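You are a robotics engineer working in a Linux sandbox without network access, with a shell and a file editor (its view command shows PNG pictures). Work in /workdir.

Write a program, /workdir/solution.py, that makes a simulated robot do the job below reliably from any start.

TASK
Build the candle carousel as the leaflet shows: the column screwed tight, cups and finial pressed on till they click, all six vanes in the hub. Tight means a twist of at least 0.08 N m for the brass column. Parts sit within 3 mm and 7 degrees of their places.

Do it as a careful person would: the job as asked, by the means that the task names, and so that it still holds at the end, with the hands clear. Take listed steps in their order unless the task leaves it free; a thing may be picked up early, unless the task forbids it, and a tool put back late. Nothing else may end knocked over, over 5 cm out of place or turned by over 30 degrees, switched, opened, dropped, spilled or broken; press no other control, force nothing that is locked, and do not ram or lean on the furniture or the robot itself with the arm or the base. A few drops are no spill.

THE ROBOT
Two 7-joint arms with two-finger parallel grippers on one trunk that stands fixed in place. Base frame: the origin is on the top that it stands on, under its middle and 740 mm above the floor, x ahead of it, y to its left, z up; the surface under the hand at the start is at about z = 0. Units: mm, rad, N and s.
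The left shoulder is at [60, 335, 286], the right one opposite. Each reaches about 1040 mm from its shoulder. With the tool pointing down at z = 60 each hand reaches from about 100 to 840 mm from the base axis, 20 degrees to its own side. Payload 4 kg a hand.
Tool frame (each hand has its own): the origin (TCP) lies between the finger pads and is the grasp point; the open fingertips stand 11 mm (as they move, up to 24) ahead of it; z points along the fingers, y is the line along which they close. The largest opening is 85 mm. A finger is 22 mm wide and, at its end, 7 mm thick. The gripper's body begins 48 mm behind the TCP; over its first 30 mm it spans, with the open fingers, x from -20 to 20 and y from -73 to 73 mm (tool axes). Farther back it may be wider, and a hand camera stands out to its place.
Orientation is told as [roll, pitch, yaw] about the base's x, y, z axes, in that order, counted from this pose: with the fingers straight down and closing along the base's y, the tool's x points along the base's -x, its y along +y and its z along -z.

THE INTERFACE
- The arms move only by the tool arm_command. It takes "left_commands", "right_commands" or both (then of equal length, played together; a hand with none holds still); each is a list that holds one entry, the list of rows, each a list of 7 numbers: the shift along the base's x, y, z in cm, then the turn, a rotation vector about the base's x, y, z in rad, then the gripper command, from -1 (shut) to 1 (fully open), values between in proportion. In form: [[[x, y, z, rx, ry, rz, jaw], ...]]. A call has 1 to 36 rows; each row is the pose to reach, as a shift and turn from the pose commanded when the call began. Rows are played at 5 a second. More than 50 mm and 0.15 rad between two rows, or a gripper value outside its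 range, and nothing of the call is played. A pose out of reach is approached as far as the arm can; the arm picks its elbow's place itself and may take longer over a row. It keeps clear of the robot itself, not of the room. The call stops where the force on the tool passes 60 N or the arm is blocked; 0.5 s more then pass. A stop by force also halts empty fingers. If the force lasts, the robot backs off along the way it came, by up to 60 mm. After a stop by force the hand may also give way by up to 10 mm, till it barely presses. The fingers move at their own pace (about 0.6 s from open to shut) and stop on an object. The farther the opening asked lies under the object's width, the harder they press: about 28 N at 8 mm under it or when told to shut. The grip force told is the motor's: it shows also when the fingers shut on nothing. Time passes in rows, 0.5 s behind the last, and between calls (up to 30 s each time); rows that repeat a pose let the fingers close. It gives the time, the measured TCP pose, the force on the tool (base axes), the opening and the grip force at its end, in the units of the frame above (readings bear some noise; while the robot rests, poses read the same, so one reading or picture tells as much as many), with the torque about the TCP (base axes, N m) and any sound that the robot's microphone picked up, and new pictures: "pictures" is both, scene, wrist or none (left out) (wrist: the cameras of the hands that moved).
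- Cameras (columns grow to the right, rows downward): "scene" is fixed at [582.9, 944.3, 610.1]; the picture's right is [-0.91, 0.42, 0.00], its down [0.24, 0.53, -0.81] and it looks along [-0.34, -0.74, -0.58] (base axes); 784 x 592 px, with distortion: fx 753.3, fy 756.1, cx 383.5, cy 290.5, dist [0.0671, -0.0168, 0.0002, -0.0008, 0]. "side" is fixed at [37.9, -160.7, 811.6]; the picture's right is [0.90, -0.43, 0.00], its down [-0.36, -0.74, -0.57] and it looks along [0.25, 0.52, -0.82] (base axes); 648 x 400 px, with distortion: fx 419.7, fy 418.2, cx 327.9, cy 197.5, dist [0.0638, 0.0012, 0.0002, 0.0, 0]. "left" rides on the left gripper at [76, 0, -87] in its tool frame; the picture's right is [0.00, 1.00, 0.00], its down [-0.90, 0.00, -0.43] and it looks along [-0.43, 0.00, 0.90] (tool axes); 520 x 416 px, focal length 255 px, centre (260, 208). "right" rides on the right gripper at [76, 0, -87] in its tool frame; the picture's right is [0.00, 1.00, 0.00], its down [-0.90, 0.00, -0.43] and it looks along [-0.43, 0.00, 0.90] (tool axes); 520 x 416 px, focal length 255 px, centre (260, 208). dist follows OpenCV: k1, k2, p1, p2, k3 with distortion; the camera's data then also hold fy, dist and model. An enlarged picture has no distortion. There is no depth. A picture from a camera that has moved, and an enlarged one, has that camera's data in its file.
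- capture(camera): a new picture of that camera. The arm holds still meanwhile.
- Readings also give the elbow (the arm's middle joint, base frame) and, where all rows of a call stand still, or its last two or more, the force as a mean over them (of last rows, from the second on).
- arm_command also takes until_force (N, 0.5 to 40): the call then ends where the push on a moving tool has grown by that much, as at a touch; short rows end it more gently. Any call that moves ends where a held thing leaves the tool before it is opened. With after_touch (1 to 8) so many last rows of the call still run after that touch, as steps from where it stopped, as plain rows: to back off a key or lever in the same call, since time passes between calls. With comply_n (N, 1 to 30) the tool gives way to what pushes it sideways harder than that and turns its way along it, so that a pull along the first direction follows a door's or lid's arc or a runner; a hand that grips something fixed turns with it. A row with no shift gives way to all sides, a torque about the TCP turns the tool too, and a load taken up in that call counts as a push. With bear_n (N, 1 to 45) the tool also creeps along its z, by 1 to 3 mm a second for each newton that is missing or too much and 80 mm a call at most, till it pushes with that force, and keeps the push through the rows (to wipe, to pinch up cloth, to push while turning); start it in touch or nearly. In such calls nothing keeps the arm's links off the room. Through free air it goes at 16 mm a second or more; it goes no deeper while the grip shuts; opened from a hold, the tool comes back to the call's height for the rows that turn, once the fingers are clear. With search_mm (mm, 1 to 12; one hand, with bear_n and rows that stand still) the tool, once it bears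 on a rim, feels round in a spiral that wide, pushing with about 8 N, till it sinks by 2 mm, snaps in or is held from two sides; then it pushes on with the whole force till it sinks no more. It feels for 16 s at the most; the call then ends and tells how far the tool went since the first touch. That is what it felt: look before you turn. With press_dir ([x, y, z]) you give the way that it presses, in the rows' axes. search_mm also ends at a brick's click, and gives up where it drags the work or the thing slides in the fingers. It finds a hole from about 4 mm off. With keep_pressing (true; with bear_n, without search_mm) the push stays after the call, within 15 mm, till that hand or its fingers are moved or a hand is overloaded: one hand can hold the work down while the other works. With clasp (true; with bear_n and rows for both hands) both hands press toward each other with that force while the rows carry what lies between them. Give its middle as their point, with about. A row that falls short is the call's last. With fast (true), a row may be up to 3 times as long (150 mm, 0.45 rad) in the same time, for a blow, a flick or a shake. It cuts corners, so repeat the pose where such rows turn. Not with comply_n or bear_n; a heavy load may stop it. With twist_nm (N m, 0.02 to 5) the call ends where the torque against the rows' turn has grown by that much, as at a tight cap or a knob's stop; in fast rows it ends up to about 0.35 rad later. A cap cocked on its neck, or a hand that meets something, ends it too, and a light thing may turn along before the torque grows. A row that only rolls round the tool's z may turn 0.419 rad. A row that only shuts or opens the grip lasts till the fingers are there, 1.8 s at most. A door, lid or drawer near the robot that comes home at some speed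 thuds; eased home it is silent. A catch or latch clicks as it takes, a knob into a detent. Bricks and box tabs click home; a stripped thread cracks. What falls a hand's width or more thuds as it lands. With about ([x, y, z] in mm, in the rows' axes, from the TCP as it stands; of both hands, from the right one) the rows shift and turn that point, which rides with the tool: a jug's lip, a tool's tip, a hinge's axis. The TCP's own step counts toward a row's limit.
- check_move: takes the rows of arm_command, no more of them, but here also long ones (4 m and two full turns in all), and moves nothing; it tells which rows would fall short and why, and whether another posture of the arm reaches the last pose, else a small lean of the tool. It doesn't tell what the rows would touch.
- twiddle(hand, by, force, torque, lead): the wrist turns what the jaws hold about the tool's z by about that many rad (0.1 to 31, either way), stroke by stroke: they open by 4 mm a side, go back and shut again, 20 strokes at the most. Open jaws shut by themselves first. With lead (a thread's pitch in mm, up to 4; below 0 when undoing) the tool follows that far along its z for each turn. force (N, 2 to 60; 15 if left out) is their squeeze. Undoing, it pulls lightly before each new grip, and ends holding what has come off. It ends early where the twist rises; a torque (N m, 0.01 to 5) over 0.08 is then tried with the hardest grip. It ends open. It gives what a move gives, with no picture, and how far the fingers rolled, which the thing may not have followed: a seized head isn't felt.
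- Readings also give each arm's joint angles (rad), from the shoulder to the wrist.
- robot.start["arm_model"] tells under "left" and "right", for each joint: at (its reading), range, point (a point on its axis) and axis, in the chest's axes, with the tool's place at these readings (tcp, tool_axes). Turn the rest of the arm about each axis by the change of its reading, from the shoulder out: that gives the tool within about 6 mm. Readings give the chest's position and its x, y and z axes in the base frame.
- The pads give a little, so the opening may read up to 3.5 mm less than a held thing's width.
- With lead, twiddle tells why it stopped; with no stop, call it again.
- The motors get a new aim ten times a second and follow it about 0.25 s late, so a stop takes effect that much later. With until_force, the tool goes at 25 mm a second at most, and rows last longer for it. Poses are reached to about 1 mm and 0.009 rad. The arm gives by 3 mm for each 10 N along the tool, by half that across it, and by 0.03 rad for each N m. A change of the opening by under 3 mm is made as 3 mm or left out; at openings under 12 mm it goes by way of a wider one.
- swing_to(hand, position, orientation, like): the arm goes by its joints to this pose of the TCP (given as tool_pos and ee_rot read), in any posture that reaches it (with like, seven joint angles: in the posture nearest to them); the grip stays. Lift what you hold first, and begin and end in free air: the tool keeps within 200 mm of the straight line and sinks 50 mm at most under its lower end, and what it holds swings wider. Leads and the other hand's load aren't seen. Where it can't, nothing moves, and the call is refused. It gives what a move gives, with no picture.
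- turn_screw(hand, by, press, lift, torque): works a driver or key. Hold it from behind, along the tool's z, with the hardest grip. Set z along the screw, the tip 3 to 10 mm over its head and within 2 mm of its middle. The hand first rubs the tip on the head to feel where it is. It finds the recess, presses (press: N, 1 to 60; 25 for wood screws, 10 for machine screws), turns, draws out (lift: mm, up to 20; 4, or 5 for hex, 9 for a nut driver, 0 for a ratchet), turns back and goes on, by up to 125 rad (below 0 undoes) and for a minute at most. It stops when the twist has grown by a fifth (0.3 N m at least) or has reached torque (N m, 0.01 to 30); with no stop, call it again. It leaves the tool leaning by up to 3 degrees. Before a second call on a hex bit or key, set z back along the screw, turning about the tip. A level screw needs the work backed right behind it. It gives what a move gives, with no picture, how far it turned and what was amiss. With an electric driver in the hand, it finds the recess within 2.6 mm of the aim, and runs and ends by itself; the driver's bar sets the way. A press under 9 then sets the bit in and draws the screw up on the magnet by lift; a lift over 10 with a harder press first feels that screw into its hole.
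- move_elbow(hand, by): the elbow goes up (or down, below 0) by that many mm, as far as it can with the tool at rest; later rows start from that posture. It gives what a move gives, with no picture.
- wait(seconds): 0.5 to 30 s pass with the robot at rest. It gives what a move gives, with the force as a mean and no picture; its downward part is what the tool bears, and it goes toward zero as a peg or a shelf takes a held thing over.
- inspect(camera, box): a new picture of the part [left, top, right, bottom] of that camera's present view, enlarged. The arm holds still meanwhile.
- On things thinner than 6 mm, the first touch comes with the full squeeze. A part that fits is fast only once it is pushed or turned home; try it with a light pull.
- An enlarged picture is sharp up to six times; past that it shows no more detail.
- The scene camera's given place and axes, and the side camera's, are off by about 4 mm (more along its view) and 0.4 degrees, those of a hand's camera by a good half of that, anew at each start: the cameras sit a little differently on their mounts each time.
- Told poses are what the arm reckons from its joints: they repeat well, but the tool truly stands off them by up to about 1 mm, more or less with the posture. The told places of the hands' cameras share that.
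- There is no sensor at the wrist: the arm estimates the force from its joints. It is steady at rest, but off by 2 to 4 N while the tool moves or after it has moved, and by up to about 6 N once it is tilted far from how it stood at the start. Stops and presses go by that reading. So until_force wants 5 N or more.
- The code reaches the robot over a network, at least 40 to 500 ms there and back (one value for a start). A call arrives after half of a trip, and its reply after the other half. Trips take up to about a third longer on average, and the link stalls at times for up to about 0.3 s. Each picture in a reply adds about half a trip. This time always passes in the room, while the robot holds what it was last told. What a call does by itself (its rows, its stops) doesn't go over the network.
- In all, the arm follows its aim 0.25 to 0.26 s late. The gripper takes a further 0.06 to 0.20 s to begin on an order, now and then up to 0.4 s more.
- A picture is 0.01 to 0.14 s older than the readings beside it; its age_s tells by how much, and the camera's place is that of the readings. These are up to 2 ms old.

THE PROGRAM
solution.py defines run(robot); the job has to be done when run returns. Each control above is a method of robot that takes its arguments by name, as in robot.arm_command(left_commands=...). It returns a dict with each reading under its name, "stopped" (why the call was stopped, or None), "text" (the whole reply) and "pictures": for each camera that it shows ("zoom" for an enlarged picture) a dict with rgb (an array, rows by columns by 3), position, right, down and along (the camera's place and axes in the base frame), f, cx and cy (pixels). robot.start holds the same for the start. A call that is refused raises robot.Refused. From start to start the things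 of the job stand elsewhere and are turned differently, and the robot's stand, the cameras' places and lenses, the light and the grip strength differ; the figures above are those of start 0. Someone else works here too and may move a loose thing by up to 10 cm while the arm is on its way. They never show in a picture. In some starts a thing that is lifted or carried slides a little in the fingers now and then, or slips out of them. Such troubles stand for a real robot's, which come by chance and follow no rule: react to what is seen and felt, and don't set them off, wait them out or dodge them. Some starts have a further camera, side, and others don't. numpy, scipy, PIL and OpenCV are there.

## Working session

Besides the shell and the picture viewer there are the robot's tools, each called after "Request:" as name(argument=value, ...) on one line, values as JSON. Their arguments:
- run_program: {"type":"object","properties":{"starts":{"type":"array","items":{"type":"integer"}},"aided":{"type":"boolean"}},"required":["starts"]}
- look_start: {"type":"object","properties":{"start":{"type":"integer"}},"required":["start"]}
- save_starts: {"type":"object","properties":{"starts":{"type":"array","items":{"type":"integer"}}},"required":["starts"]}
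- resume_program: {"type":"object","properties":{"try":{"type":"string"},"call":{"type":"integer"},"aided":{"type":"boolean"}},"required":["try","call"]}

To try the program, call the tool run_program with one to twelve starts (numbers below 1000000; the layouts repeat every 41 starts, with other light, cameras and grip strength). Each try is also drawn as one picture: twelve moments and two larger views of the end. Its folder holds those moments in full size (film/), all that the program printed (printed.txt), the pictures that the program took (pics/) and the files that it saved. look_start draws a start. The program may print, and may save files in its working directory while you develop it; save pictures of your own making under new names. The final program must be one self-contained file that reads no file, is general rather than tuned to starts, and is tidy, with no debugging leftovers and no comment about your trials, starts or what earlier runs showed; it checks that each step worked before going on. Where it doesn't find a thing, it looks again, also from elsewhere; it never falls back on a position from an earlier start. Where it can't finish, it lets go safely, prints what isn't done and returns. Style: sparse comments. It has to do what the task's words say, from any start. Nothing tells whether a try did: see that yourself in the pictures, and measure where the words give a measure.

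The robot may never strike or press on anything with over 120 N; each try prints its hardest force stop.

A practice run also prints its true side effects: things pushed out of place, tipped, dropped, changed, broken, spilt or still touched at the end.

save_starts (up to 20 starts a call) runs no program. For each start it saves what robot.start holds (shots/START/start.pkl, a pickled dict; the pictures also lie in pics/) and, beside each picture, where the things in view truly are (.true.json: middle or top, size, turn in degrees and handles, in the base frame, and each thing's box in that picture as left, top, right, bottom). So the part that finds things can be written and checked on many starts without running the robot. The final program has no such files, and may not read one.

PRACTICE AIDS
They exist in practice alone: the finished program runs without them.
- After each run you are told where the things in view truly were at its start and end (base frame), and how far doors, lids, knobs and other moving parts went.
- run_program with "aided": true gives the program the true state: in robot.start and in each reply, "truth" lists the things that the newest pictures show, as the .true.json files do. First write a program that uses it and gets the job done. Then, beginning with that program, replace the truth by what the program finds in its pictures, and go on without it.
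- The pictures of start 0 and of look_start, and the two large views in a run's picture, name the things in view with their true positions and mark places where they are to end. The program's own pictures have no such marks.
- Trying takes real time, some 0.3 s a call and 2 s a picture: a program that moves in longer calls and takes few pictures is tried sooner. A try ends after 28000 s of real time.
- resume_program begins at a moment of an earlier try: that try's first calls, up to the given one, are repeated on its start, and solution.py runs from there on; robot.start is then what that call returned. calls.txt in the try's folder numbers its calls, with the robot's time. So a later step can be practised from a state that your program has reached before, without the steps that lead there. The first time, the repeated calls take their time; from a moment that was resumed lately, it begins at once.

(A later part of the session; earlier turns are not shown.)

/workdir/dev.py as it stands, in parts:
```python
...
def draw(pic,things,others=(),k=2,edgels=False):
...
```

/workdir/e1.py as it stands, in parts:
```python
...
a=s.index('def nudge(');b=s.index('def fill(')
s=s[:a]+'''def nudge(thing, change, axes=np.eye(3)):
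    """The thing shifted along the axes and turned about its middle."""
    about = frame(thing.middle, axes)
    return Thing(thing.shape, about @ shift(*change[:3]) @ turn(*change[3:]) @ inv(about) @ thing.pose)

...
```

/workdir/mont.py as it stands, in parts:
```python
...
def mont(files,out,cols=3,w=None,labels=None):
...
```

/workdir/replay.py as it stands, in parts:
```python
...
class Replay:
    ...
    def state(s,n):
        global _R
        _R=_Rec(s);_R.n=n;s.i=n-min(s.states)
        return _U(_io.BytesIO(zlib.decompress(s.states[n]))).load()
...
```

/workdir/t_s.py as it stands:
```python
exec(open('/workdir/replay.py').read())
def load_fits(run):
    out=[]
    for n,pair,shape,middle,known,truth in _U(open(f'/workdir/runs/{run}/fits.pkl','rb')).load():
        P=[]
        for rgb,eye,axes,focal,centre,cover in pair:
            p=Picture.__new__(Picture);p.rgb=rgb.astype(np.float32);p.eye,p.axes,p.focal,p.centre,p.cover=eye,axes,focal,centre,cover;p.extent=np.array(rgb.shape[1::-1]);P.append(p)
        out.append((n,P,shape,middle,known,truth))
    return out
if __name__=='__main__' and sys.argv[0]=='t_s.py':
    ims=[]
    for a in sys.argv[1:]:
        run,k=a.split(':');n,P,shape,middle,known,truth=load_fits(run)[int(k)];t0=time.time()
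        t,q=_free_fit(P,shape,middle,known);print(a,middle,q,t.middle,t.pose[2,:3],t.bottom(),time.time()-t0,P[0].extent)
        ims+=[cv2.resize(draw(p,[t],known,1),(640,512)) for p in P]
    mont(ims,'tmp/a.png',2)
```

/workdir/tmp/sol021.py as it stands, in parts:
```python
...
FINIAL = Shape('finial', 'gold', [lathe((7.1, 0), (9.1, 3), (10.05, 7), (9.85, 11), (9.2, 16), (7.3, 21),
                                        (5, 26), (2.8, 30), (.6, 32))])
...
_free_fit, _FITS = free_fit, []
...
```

```bash
cd /workdir; grep -v "check_move\|advance\|heard\|move_elbow\|confirm base" runs/021_start15/log.txt | sed -n '/DROP finial/,/PRESS finial/p' | cut -c1-165; grep -v "check_move\|advance\|heard\|move_elbow" runs/021_start15/log.txt | head -24 | cut -c1-150;  grep -v "check_move\|advance\|heard\|move_elbow" runs/021_start22/log.txt | sed -n '/^.24[5-9] /,/^.28[0-9] /p' | cut -c1-150
```

```text
[541 844s] DROP finial at [315.8 437.1 111.7]
[542 847s] MISHAP the finial slipped out of the fingers
[543 847s]   view left [286.5 426.5 255. ]
[549 855s]   reject finial 0.23 at [300.1 336.7  16. ] err [ 0.1 -3.3  8. ] tilt 0.0/111 yaw 0/2.0
[554 855s]   view left [286.5 326.5 255.7]
[561 861s]   STRAY finial 0.56 bottom -0.7 up [-0.3  0.9 -0.4] at [300.3 340.1   7.9] err [ 0.3  0.1 -0.1] tilt 114.4/111 yaw -176/2.0
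[561 861s] RELAY finial  
[563 868s] SHOVE finial
[570 889s]   feel off [ 0.4  0.8 -0.1]
[571 893s]   feel off [-0.6 -0.2 -0. ]
[573 895s]   view left [300.2 403.9 255. ]
[580 908s]   reject finial 0.18 at [300.  335.7  16. ] err [ 0.  -4.3  8. ] tilt 0.0/111 yaw 0/2.0
[585 908s]   view left [300.5 303.4 254.8]
[592 914s]   STRAY finial 0.60 bottom -0.7 up [ 0.4  0.9 -0.2] at [300.6 339.8   8.2] err [ 0.6 -0.2  0.2] tilt 103.8/111 yaw 172/2.0
[592 914s] RELAY finial  
[594 922s] SHOVE finial
[599 933s]   feel off [-0.3  0.6  0.4]
[600 937s]   feel off [-0.2 -0.8 -0.5]
[604 944s]   view left [310.1 389.  255. ]
[608 946s]   reject finial 0.27 at [330.8 355.6  16. ] err [ 5.8 -3.4  8. ] tilt 0.0/111 yaw 0/2.0
[613 946s]   view left [359.9 302.1 255.1]
[620 952s]   STRAY finial 0.59 bottom 0.6 up [-0.8  0.5 -0.4] at [326.5 359.1   9.2] err [1.5 0.1 1.2] tilt 110.6/111 yaw -96/2.0
[620 952s] RELAY finial  
[620 952s] SHOVE finial
[625 967s]   feel off [-0.   0.4 -0.4]
[626 971s]   feel off [ 0.6 -0.5 -0. ]
[628 973s]   view left [263.  422.7 255. ]
[634 981s]   reject finial 0.26 at [330.7 355.3  16. ] err [ 5.7 -3.7  8. ] tilt 0.0/111 yaw 0/2.0
[639 981s]   view left [312.6 336.7 255.6]
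[646 987s]   STRAY finial 0.56 bottom -1.8 up [ 0.  -1.  -0.3] at [326.3 358.7   7. ] err [ 1.3 -0.3 -1. ] tilt 107.1/111 yaw 55/2.0
[646 987s] RELAY finial  
[646 987s] SHOVE finial
[653 1010s]   feel off [-0.4  0.2 -0. ]
[654 1013s] stopped arm_command stopped in row 12 (left hand): the force on the tool changed by as much as was asked; the 
[654 1013s]   feel off [-19.4   0.5   0.6]
[656 1014s]   view left [339.2 390.9 255. ]
[663 1027s]   reject finial 0.21 at [351.8 354.7  16. ] err [ 5.8 -3.3  8. ] tilt 0.0/111 yaw 0/0.0
[668 1027s]   view left [389.5 303.5 254.8]
[675 1033s]   STRAY finial 0.60 bottom -0.1 up [ 0.8 -0.5 -0.3] at [347.4 358.4   8.7] err [1.4 0.4 0.7] tilt 105.4/111 yaw 79/0.0
[675 1033s] RELAY finial  
[679 1041s] PICK left finial [359.7 349.1  13.1] tilt 105 lean 37 yaw 143
[685 1053s]   confirm finial 0.86 at [348.1 356.8   9.9] err [ 2.1 -1.2  1.9] tilt 105.3/111 yaw 74/0.0
[692 1064s]   feel off [0.3 0.2 0.9]
[695 1067s]   got 19.1
[695 1067s] PUT finial [385.  385.   15.4] tilt 90 drop 5.4 lean 53
[699 1079s]   feel off [ 0.3 -0.1  0. ]
[702 1081s]   view left [353.6 416.8 255. ]
[708 1089s]   reject finial 0.37 at [387.9 388.8  16. ] err [-0.1  7.8  8. ] tilt 0.0/111 yaw 0/134.0
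[713 1089s]   view left [440.8 367.5 255.6]
[721 1096s]   STRAY finial 0.66 bottom 0.1 up [-0.9 -0.  -0.4] at [388.6 381.8   8.7] err [0.6 0.8 0.7] tilt 111.3/111 yaw 105/134.0
[721 1096s] RELAY finial  
[723 1096s] PICK left finial [386.7 396.6  14.3] tilt 111 lean 7 yaw 97
[729 1112s]   confirm finial 0.70 at [387.7 381.6   8.4] err [-0.3  0.6  0.4] tilt 110.8/111 yaw 105/134.0
[737 1123s]   got 19.1
[737 1123s] PUT finial [420.  420.   10.2] tilt 90 drop 0.2 lean 13
[743 1132s]   feel off [-1.  -0.  -0.5]
[746 1135s]   view left [387.2 451.7 255. ]
[753 1147s]   reject finial 0.38 at [420.  422.6  16. ] err [1.  7.6 8. ] tilt 0.0/111 yaw 0/126.0
[758 1147s]   view left [474.2 401.4 254.7]
[765 1153s]   STRAY finial 0.46 bottom 1.2 up [ 0.8 -0.4 -0.4] at [419.7 417.5   9.9] err [0.7 2.5 1.9] tilt 114.0/111 yaw -137/126.0
[765 1153s] RELAY finial  
[767 1153s] PICK left finial [420.1 432.3  14.3] tilt 111 lean 45 yaw 89
[772 1169s]   confirm finial 0.78 at [418.9 416.5   9. ] err [-0.1  1.5  1. ] tilt 110.9/111 yaw -142/126.0
[777 1177s]   feel off [0.2 0.  1.3]
[780 1181s]   got 19.1
[780 1181s] PUT finial [385.  455.   22.9] tilt 15 drop 5.6 lean 51
[788 1196s]   feel off [-0.   0.2  0.2]
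[791 1199s]   view left [353.2 487.1 255. ]
[799 1212s]   confirm finial 0.78 at [383.1 459.6  16. ] err [1.1 1.6 0. ] tilt 0.0/0 yaw -0/-80.0
[801 1212s] PICK left finial [383.1 459.6   0. ] tilt 0 lean 0 yaw -160
[805 1219s]   confirm finial 0.82 at [382.8 458.1  16. ] err [0.8 0.1 0. ] tilt 0.0/0 yaw -0/-80.0
[814 1231s]   load finial 0.71 moved [-0.4  0.2  0.1] at [328.8 247.2 220.6] err [-0.2  0.2 -0.4] tilt 0.1/0 yaw -35/-114.0 op 19.5
[814 1231s]   confirm hub 0.69 at [330.  247.6 157. ] err [-0.  -0.4  0. ] tilt 0.4/0 yaw -25/155.0
[819 1240s]   feel off [ 0.  -0.3 -0. ]
[822 1243s]   confirm finial 0.80 at [329.9 247.1 183.2] err [-0.1  0.1  0.2] tilt 0.6/0 yaw -35/-115.0
[822 1243s] PRESS finial
[4 8s]   view left [290. 450. 360.]
[8 10s]   view left [375. 535. 360.]
[12 13s]   confirm finial 0.76 at [306.6 545.9  16. ] err [-0.4  2.9  0. ] tilt 0.0/0 yaw -0/-158.0
[13 13s]   confirm hub 0.65 at [278.1 484.6  17.5] err [-0.9  3.6 -0.5] tilt 0.0/0 yaw -27/-147.0
[14 13s]   reject base 0.41 at [299.7 280.3  15. ] err [-0.3  2.3  0. ] tilt 0.0/0 yaw 0/-132.0
[15 13s]   confirm cup 0.84 at [391.3 443.3  12. ] err [-0.7  3.3 -0. ] tilt 0.0/0 yaw -0/-155.0
[16 13s]   confirm cup 0.81 at [232.  394.5  12. ] err [-0.   3.5 -0. ] tilt 0.0/0 yaw 0/-154.0
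[17 13s]   confirm candle 0.58 at [585.4 455.8  36. ] err [-1.6  2.8 -0. ] tilt 0.0/0 yaw -0/-135.0
[18 13s]   confirm column 0.57 at [451.5 391.1  70.5] err [-0.5  3.1 -0.5] tilt 0.0/0 yaw -0/-118.0
[18 13s]   confirm candle 0.58 at [553.5 424.2  36. ] err [-1.5  3.2 -0. ] tilt 0.0/0 yaw 0/-135.0
[18 13s]   confirm candle 0.58 at [521.6 392.7  36. ] err [-1.4  3.7 -0. ] tilt 0.0/0 yaw -0/-135.0
[18 13s]   confirm cup 0.78 at [429.1 311.7  12. ] err [-0.9  3.7 -0. ] tilt 0.0/0 yaw -0/-152.0
[19 13s]   reject base 0.14 at [282.4 291.1  15. ] err [-17.6  13.1   0. ] tilt 0.0/0 yaw 0/-132.0
[19 13s]   reject base 0.06 at [319.3 270.3  15. ] err [19.3 -7.7  0. ] tilt 0.0/0 yaw 0/-132.0
[19 13s]   view left [290. 450. 360.]
[23 21s]   confirm base 0.60 at [301.3 279.6  15. ] err [ 1.3  1.6 -0. ] tilt 0.0/0 yaw -42/-132.0
[23 21s]   view right [170. 110. 280.]
[31 28s]   confirm vane 0.67 at [ 10.7 136.9  24.1] err [-1.3 -0.1  0.1] tilt 2.0/2 yaw -45/-45.0
[32 28s]   confirm vane 0.71 at [127.8  19.5  24.1] err [-0.2 -0.5  0.1] tilt 2.0/2 yaw -45/-45.0
[33 28s]   confirm vane 0.80 at [205.9  97.6  24.1] err [-0.1 -0.4  0.1] tilt 2.0/2 yaw -45/-45.0
[33 28s]   confirm vane 0.75 at [166.9  58.5  24.1] err [-0.1 -0.5  0.1] tilt 2.0/2 yaw -45/-45.0
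[34 28s]   reject vane 0.07 at [115.7 187.1  24.1] err [ 26.7 -27.9   0.1] tilt 2.0/2 yaw 130/-45.0
[35 28s]   confirm vane 0.78 at [ 89.1 214.8  24.1] err [ 0.1 -0.2  0.1] tilt 2.0/2 yaw -45/-45.0
[36 28s]   confirm vane 0.71 at [ 49.8 175.8  24.1] err [-1.2 -0.2  0.1] tilt 2.0/2 yaw -45/-45.0
[246 425s]   STRAY cup 0.48 bottom 0.2 up [-1.   0.3  0.1] at [419.1 316.   12.7] err [0.1 0.  0.7] tilt 82.8/82 yaw 6/-118.0
[246 425s] RELAY cup  
[248 425s] PICK left cup [413.4 326.4  10.9] tilt 83 lean 30 yaw 119
[254 442s]   confirm cup 0.90 at [419.9 315.8  12.3] err [ 0.9 -0.2  0.3] tilt 82.5/82 yaw 5/-118.0
[261 452s] stopped arm_command stopped in row 7 (left hand): the force on the tool changed by as much as was asked; the c
[261 452s]   feel off [0.1 0.1 0.5]
[264 455s] stopped arm_command stopped in row 4 (left hand): the held thing left the tool; the commanded pose is now the 
[264 455s] MISHAP the cup slipped out of the fingers
[265 455s]   view left [387.9 347.9 255. ]
[272 467s]   confirm cup 0.86 at [408.2 320.4  12. ] err [0.2 0.4 0. ] tilt 0.0/0 yaw -0/-67.0
[274 467s] PICK left cup [408.2 320.4  -0. ] tilt 0 lean 10 yaw -160
[278 474s]   confirm cup 0.88 at [407.7 320.7  12. ] err [-0.3  0.7  0. ] tilt 0.0/0 yaw -0/-67.0
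[287 484s] DROP cup at [409.6 321.1  65.6]
```

```bash
cd /workdir; cat > /tmp/d.py <<'EOF'
exec(open('/workdir/t_s.py').read().split("if __name__")[0])
R=Replay('021_start15');R.state(0);ims=[]
for n,P,shape,middle,known,truth in load_fits('021_start15'):
    if shape is FINIAL and n<680:
        t,q=_free_fit(P,shape,middle,known);print(n,q,t.middle,t.pose[:3,2],[x for x in truth if 'finial' in x['name']])
        ims+=[cv2.resize(draw(p,[t],known,1),(400,320)) for p in P]
mont(ims,'tmp/a.png',3)
EOF
python /tmp/d.py | cut -c1-330
```

```text
561 0.5638310954187207 [300.3 340.1   7.9] [ 0.1  0.9 -0.4] [{'name': 'flame finial', 'centre': [300.0, 340.0, 8.0], 'size': [20.0, 20.0, 32.0], 'yaw': 2.0, 'tilt': 111, 'foot_top_z': [-9.0, 25.0]}]
592 0.596382947134983 [300.6 339.8   8.1] [ 0.   1.  -0.2] [{'name': 'flame finial', 'centre': [300.0, 340.0, 8.0], 'size': [20.0, 20.0, 32.0], 'yaw': 2.0, 'tilt': 111, 'foot_top_z': [-9.0, 25.0]}]
620 0.5887551068467585 [326.5 359.1   9.2] [-0.8  0.5 -0.4] [{'name': 'flame finial', 'centre': [325.0, 359.0, 8.0], 'size': [20.0, 20.0, 32.0], 'yaw': 2.0, 'tilt': 111, 'foot_top_z': [-9.0, 25.0]}]
646 0.5644438460607862 [326.3 358.7   7. ] [-0.8  0.6 -0.3] [{'name': 'flame finial', 'centre': [325.0, 359.0, 8.0], 'size': [20.0, 20.0, 32.0], 'yaw': 2.0, 'tilt': 111, 'foot_top_z': [-9.0, 25.0]}]
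675 0.6017379678678706 [347.4 358.4   8.7] [-0.8  0.6 -0.3] [{'name': 'flame finial', 'centre': [346.0, 358.0, 8.0], 'size': [20.0, 20.0, 32.0], 'yaw': 0.0, 'tilt': 111, 'foot_top_z': [-9.0, 25.0]}]
```

View /workdir/tmp/a.png

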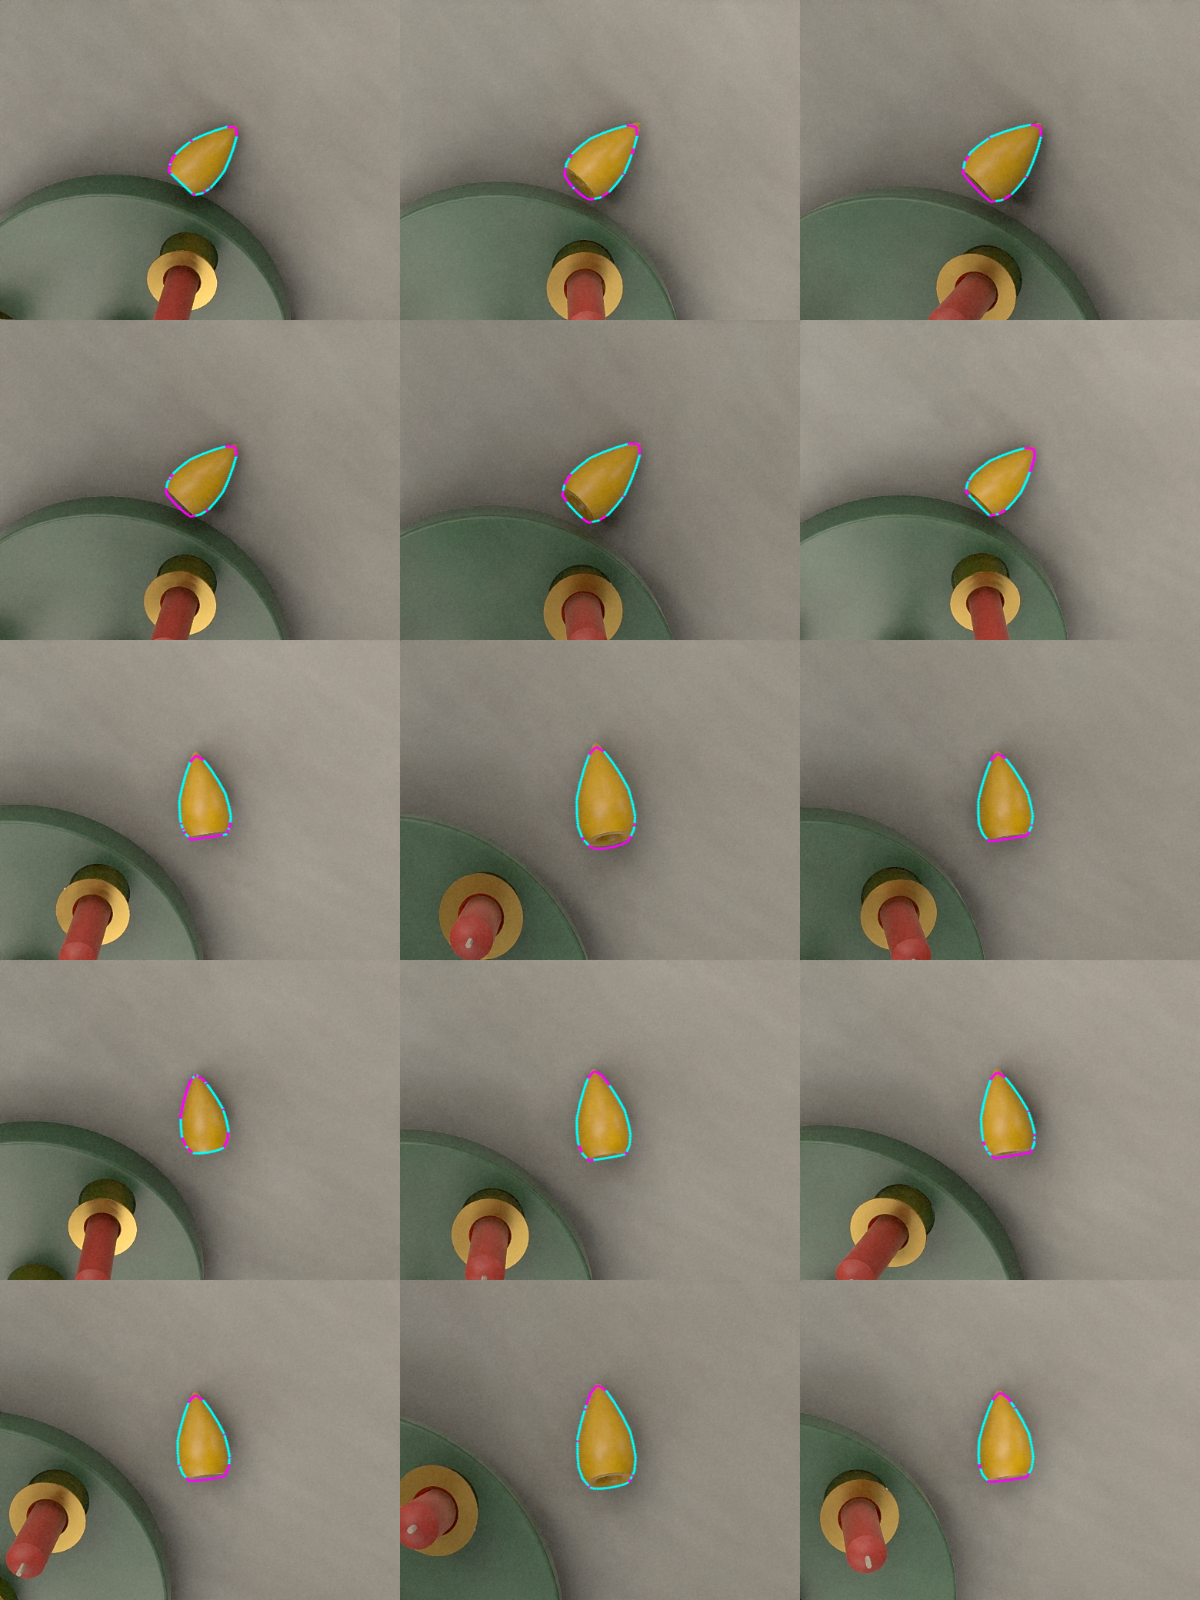

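```bash
cd /workdir && wc -l src/*.py && cat src/a_shapes.py
```

```text
  283 src/a_shapes.py
  339 src/b_sight.py
  205 src/c_arm.py
  291 src/d_bench.py
  717 src/e_job.py
 1835 total
"""Builds the candle carousel: column, cups, candles, hub, finial, vanes.

Every part is a union of convex pieces. The same model serves to find the part by its
colour, to measure it by its edges, and to keep the hands clear of it. Units: mm, rad, N.
"""
from collections import namedtuple
from functools import cached_property, lru_cache
from itertools import chain, islice, product, takewhile

import cv2
import numpy as np
from numpy.linalg import inv, norm
from scipy.ndimage import map_coordinates
from scipy.spatial import ConvexHull, cKDTree
from scipy.spatial.transform import Rotation

DEG = np.pi / 180
UP = np.array([0., 0., 1.])
FAR = 25
WORKSPACE = np.array([[-150, -150], [800, 800]])


# ---------------------------------------------------------------- poses

def frame(origin=(0, 0, 0), axes=np.eye(3)):
    T = np.eye(4)
    T[:3, :3], T[:3, 3] = axes, origin
    return T


def shift(x=0, y=0, z=0):
    return frame((x, y, z))


def turn(x=0, y=0, z=0):
    return frame(axes=Rotation.from_rotvec([x, y, z]).as_matrix())


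def apply(T, points):
    return np.asarray(points, float) @ T[:3, :3].T + T[:3, 3]


def unit(v):
    return v / (norm(v, axis=-1, keepdims=True) + 1e-12)


def wrap(angle, period=2 * np.pi):
    return (angle + period / 2) % period - period / 2


def bearing(v):
    return np.arctan2(v[1], v[0])


def tilt(T):
    return np.arccos(np.clip(T[2, 2], -1, 1))


def apart(A, B):
    return norm(A[:2, 3] - B[:2, 3])


def between(a, b):
    """The shortest rotation vector that takes direction a to direction b."""
    axis = np.cross(a, b)
    return unit(axis) * np.arctan2(norm(axis), a @ b)


def on_table(T):
    return shift(*T[:2, 3]) @ turn(z=bearing(T[:3, 0]))


def in_workspace(point):
    return (WORKSPACE[0] < point[:2]).all() and (point[:2] < WORKSPACE[1]).all()


FINGERS_DOWN = turn(y=np.pi)


# ---------------------------------------------------------------- shapes

def ring(radius, z, count=None):
    a = np.linspace(0, 2 * np.pi, count or int(11 * np.sqrt(radius)) + 4, endpoint=False)
    return np.c_[radius * np.cos(a), radius * np.sin(a), np.full(len(a), z)]


def lathe(*profile):
    count = len(ring(max(r for r, _ in profile), 0))
    return np.vstack([ring(r, z, count) for r, z in profile])


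def box(xs, ys, zs):
    return np.array(list(product(xs, ys, zs)), float)


def loop(points):
    points = np.asarray(points, float)
    return np.stack([points, np.roll(points, -1, 0)], 1)


def creases(corners):
    """The twelve edges of a box."""
    return np.array([corners[[i, i | bit]] for i in range(8) for bit in (1, 2, 4) if not i & bit])


def along(segments, lengths, step):
    """Evenly spaced points on segments, and the segment that each lies on."""
    ends = np.cumsum(lengths)
    s = np.arange(step / 2, ends[-1], step)
    k = np.searchsorted(ends, s)
    t = ((ends[k] - s) / lengths[k])[:, None]
    return segments[k, 0] * t + segments[k, 1] * (1 - t), k


class Shape:
    """Convex pieces, and the lines that show on them besides their outlines."""

    def __init__(self, name, colour, pieces, lines=(), period=0):
        self.name, self.colour, self.pieces, self.period = name, colour, pieces, period
        self.lines = np.concatenate([np.zeros((0, 2, 3)), *lines])
        self.planes = [np.unique(ConvexHull(p).equations.round(4), axis=0) for p in pieces]
        self.corners = np.vstack(pieces)
        self.low, self.high = self.corners.min(0), self.corners.max(0)
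        self.middle = (self.low + self.high) / 2
        self.size = norm(self.corners - self.middle, axis=1).max()

    def gap(self, points):
        """How far the points lie outside; an underestimate near corners."""
        return np.min([(points @ p[:, :3].T + p[:, 3]).max(1) for p in self.planes], 0)

    @lru_cache(None)
    def skin(self):
        step = max(3, self.size / 11)
        grid = box(*[np.linspace(a, b, int((b - a) / step) + 2) for a, b in zip(self.low, self.high)])
        gap = self.gap(grid)
        outline = self.corners[np.unique((self.corners / 3).round(), axis=0, return_index=True)[1]]
        for piece in self.pieces:
            edges = piece[ConvexHull(piece).simplices[:, :2]]
            outline = np.vstack([outline, along(edges, norm(edges[:, 0] - edges[:, 1], axis=1), step)[0]])
        points = np.vstack([outline, grid[(gap < .1) & (gap > -step)]])
        return points[np.unique((points / step).round(), axis=0, return_index=True)[1]]

    @lru_cache(None)
    def above(self, z):
        return Shape(self.name, self.colour, [np.maximum(p, (-np.inf, -np.inf, z)) for p in self.pieces])

    def hides(self, points, eye):
        hidden = np.zeros(len(points), bool)
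        points = points + 1.8 * unit(eye - points)
        for planes in self.planes:
            height = points @ planes[:, :3].T + planes[:, 3] + .3
            rate = (eye - points) @ planes[:, :3].T + 1e-9
            cross = -height / rate
            enter = np.where(rate < 0, cross, 0).max(1)
            leave = np.where(rate > 0, cross, 1).min(1)
            hidden |= np.maximum(enter, 0) < leave
        return hidden


class Thing:
    """A shape at a pose, with the parts that have been fitted to it."""
    doubt = 0  # how unsure its height and tilt are, up to 1

    def __init__(self, shape, pose):
        self.shape, self.pose, self.fitted = shape, pose, []

    @property
    def middle(self):
        return apply(self.pose, self.shape.middle)

    def corners(self):
        return apply(self.pose, self.shape.corners)

    def bottom(self):
        return self.corners()[:, 2].min()

    def skin(self):
        return apply(self.pose, self.shape.skin())

    def gap(self, points):
        local = apply(inv(self.pose), points)
        near = local[((local > self.shape.low - FAR) & (local < self.shape.high + FAR)).all(1)]
        return min(self.shape.gap(near).min(), FAR) if len(near) else FAR

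    def hides(self, points, eye):
        back = inv(self.pose)
        return self.shape.hides(apply(back, points), apply(back, eye))

    def family(self, but=None):
        return [self] + [member for part in self.fitted if part.shape is not but for member in part.family(but)]

    def whole(self):
        """The thing and its fitted parts as one shape, without the hub, which turns by itself."""
        parts = [(inv(self.pose) @ member.pose, member.shape) for member in self.family(but=HUB)]
        return Thing(Shape(self.shape.name, self.shape.colour, [apply(T, p) for T, s in parts for p in s.pieces],
                           [apply(T, s.lines) for T, s in parts], self.shape.period), self.pose)

    def move_to(self, pose):
        change = pose @ inv(self.pose)
        for member in self.family():
            member.pose = change @ member.pose


SOCKETS = [turn(z=k * 120 * DEG) @ shift(56.1, 0, 15) for k in range(3)]
SLOTS = [turn(z=k * 60 * DEG) @ shift(19, 0, 5) for k in range(6)]
SLOT_MOUTH = [(-6.75, -3.2, 17), (6.75, -3.2, 17), (6.75, 3.2, 17), (-6.75, 3.2, 17)]

BASE = Shape('base', 'green', [lathe((74.9, 0), (74.9, 19), (74.5, 19.9)), lathe((2.85, 20), (2.85, 30))],
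             [loop(apply(s, ring(12.2, 4.9))) for s in SOCKETS], 120 * DEG)
COLUMN = Shape('column', 'gold', [lathe((14, 0), (14, 12), (7, 20.5)), lathe((7, 20.5), (7, 118)),
                                  lathe((2.5, 118), (2.5, 138), (.5, 141))],
               [loop(ring(14, 12)), loop(ring(7, 118))])
CUP = Shape('cup', 'gold', [lathe((11, 0), (11, 21.5)), lathe((14, 23.2), (14, 24))],
            [loop(ring(14, 24)), loop(ring(7.7, 24))])
CANDLE = Shape('candle', 'red', [lathe((6.5, 0), (6.5, 53), (3, 57))])
HUB = Shape('hub', 'red', [lathe((28, 0), (28, 22)), lathe((8, 22), (8, 27)), lathe((4, 27), (4, 34), (3, 35))],
            [loop(ring(28, 22)), loop(ring(8, 27))] + [loop(apply(s, SLOT_MOUTH)) for s in SLOTS], 60 * DEG)
FINIAL = Shape('finial', 'gold', [lathe((7.1, 0), (9.1, 3), (10.05, 7), (9.85, 11), (9.2, 16), (7.3, 21),
                                        (5, 26), (2.8, 30), (.6, 32))])
STEM = box((-5.5, 36), (-2, 2), (17, 32))
BLADE = np.vstack([ring(r, z, n) + (x, side * y, 0) for r, n, x, y in ((2, 8, 30, 7.55), (12.5, 32, 65.8, 5.1))
                   for side in (1, -1) for z in (-1, 1)])
VANE = Shape('vane', 'wood', [box((-5.5, 5.5), (-2, 2), (0, 17)), STEM, apply(shift(z=25.2) @ turn(x=30 * DEG), BLADE)],
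             [creases(STEM)], 360 * DEG)
SHEET_FACE = turn(y=-30 * DEG)
SHEET = Shape('leaflet', None, [apply(SHEET_FACE, box((-1, 0), (-210, 210), (0, 305)))])
EASEL = Shape('leaflet', None, [np.vstack([box((-220, 1), (-212, 212), (0,)), box((-165,), (-212, 212), (288,))])])
PEDESTAL = Shape('pedestal', None, [lathe((52, 0), (52, 340))])
LOWER_ARM = Shape('arm', None, [box((-45, 45), (-45, 45), (0, 300))])


# how parts rest on a flat top: a round part's tilts in degrees, and what is down in a vane's own frame
REST_TILTS = {COLUMN: (0, 93.8), CUP: (0, 82.6, 180), CANDLE: (0, 90), HUB: (0, 90, 152.5), FINIAL: (0, 110.8)}
VANE_RESTS = unit(np.array([(-.193, .981, 0), (-.193, -.981, 0), (0, -.731, .682)]))


def to_rest(thing):
    """The least turn that lets the part rest on a flat top."""
    rests = VANE_RESTS if thing.shape is VANE else [
        apply(turn(z=bearing(-thing.pose[2])) @ turn(y=-angle * DEG), -UP) for angle in REST_TILTS[thing.shape]]
    return min((between(thing.pose[:3, :3] @ down, -UP) for down in rests), key=norm)


def rack(first, last):
    """The wooden rack under parts that stand from one place to the other."""
    shape = Shape('rack', 'wood', [box((-16, norm(last - first) + 16), (-15, 15), (0, 20))])
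    return Thing(shape, shift(*first[:2]) @ turn(z=bearing(last - first)))


def pad_tip(opening):
    """How far the fingertips stand ahead of the TCP."""
    return 24.2 + 57.15 * (np.sqrt(1 - (opening / 114.3 - .103) ** 2) - .9947)


def pad_sides(opening):
    """The light sides of the pads, which face the hand's camera."""
    tip, half = pad_tip(opening), opening / 2
    return Shape('pads', None, [box((10.99, 11), (s * (half + 1.62), s * (half + 6.65)), (tip - 38.2, tip - 4.1))
                                for s in (1, -1)])


@lru_cache(None)
def fingers(opening):
    tip, half = pad_tip(opening), opening / 2
    pieces = [box((-20, 20), (-20, 20), (-75, -48))]
    for s in (1, -1):
        pad = [box((-11, 11), (s * half, s * (half + 6.7)), (tip - 38, tip))]
        back = [box((-8, 8), (s * (half + 6), s * (half + 13)), (tip - 6.5,)),
                box((-14, 14), (s * (half + 6), s * (half + 21)), (tip - 42,))]
        links = [box((-20, 20), (s * (half + 3), s * (half + 30)), (tip - 47, tip - 42)),
                 box((-20, 20), (s * 5, s * (65 + half / 5)), (-75, -60))]
        pieces += [np.vstack(part) for part in (pad, back, links)]
    return Shape('fingers', None, pieces)


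@lru_cache(None)
def hand(opening, filled=False):
    """The hand up to the wrist; if filled, with the space that the pads shut on."""
    between_pads = [box((-11, 11), (-opening / 2 - 1, opening / 2 + 1), (-48, pad_tip(opening)))] * filled
    body = [box((-32, 32), (-50, 50), (-100, -72)), box((-56, 42), (-42, 42), (-150, -85)),
            box((40, 98), (-16, 16), (-120, -83)), box((-50, 80), (-50, 50), (-175, -145)),
            box((-55, 55), (-55, 55), (-330, -175))]
    return Shape('hand', None, fingers(opening).pieces + between_pads + body)
```

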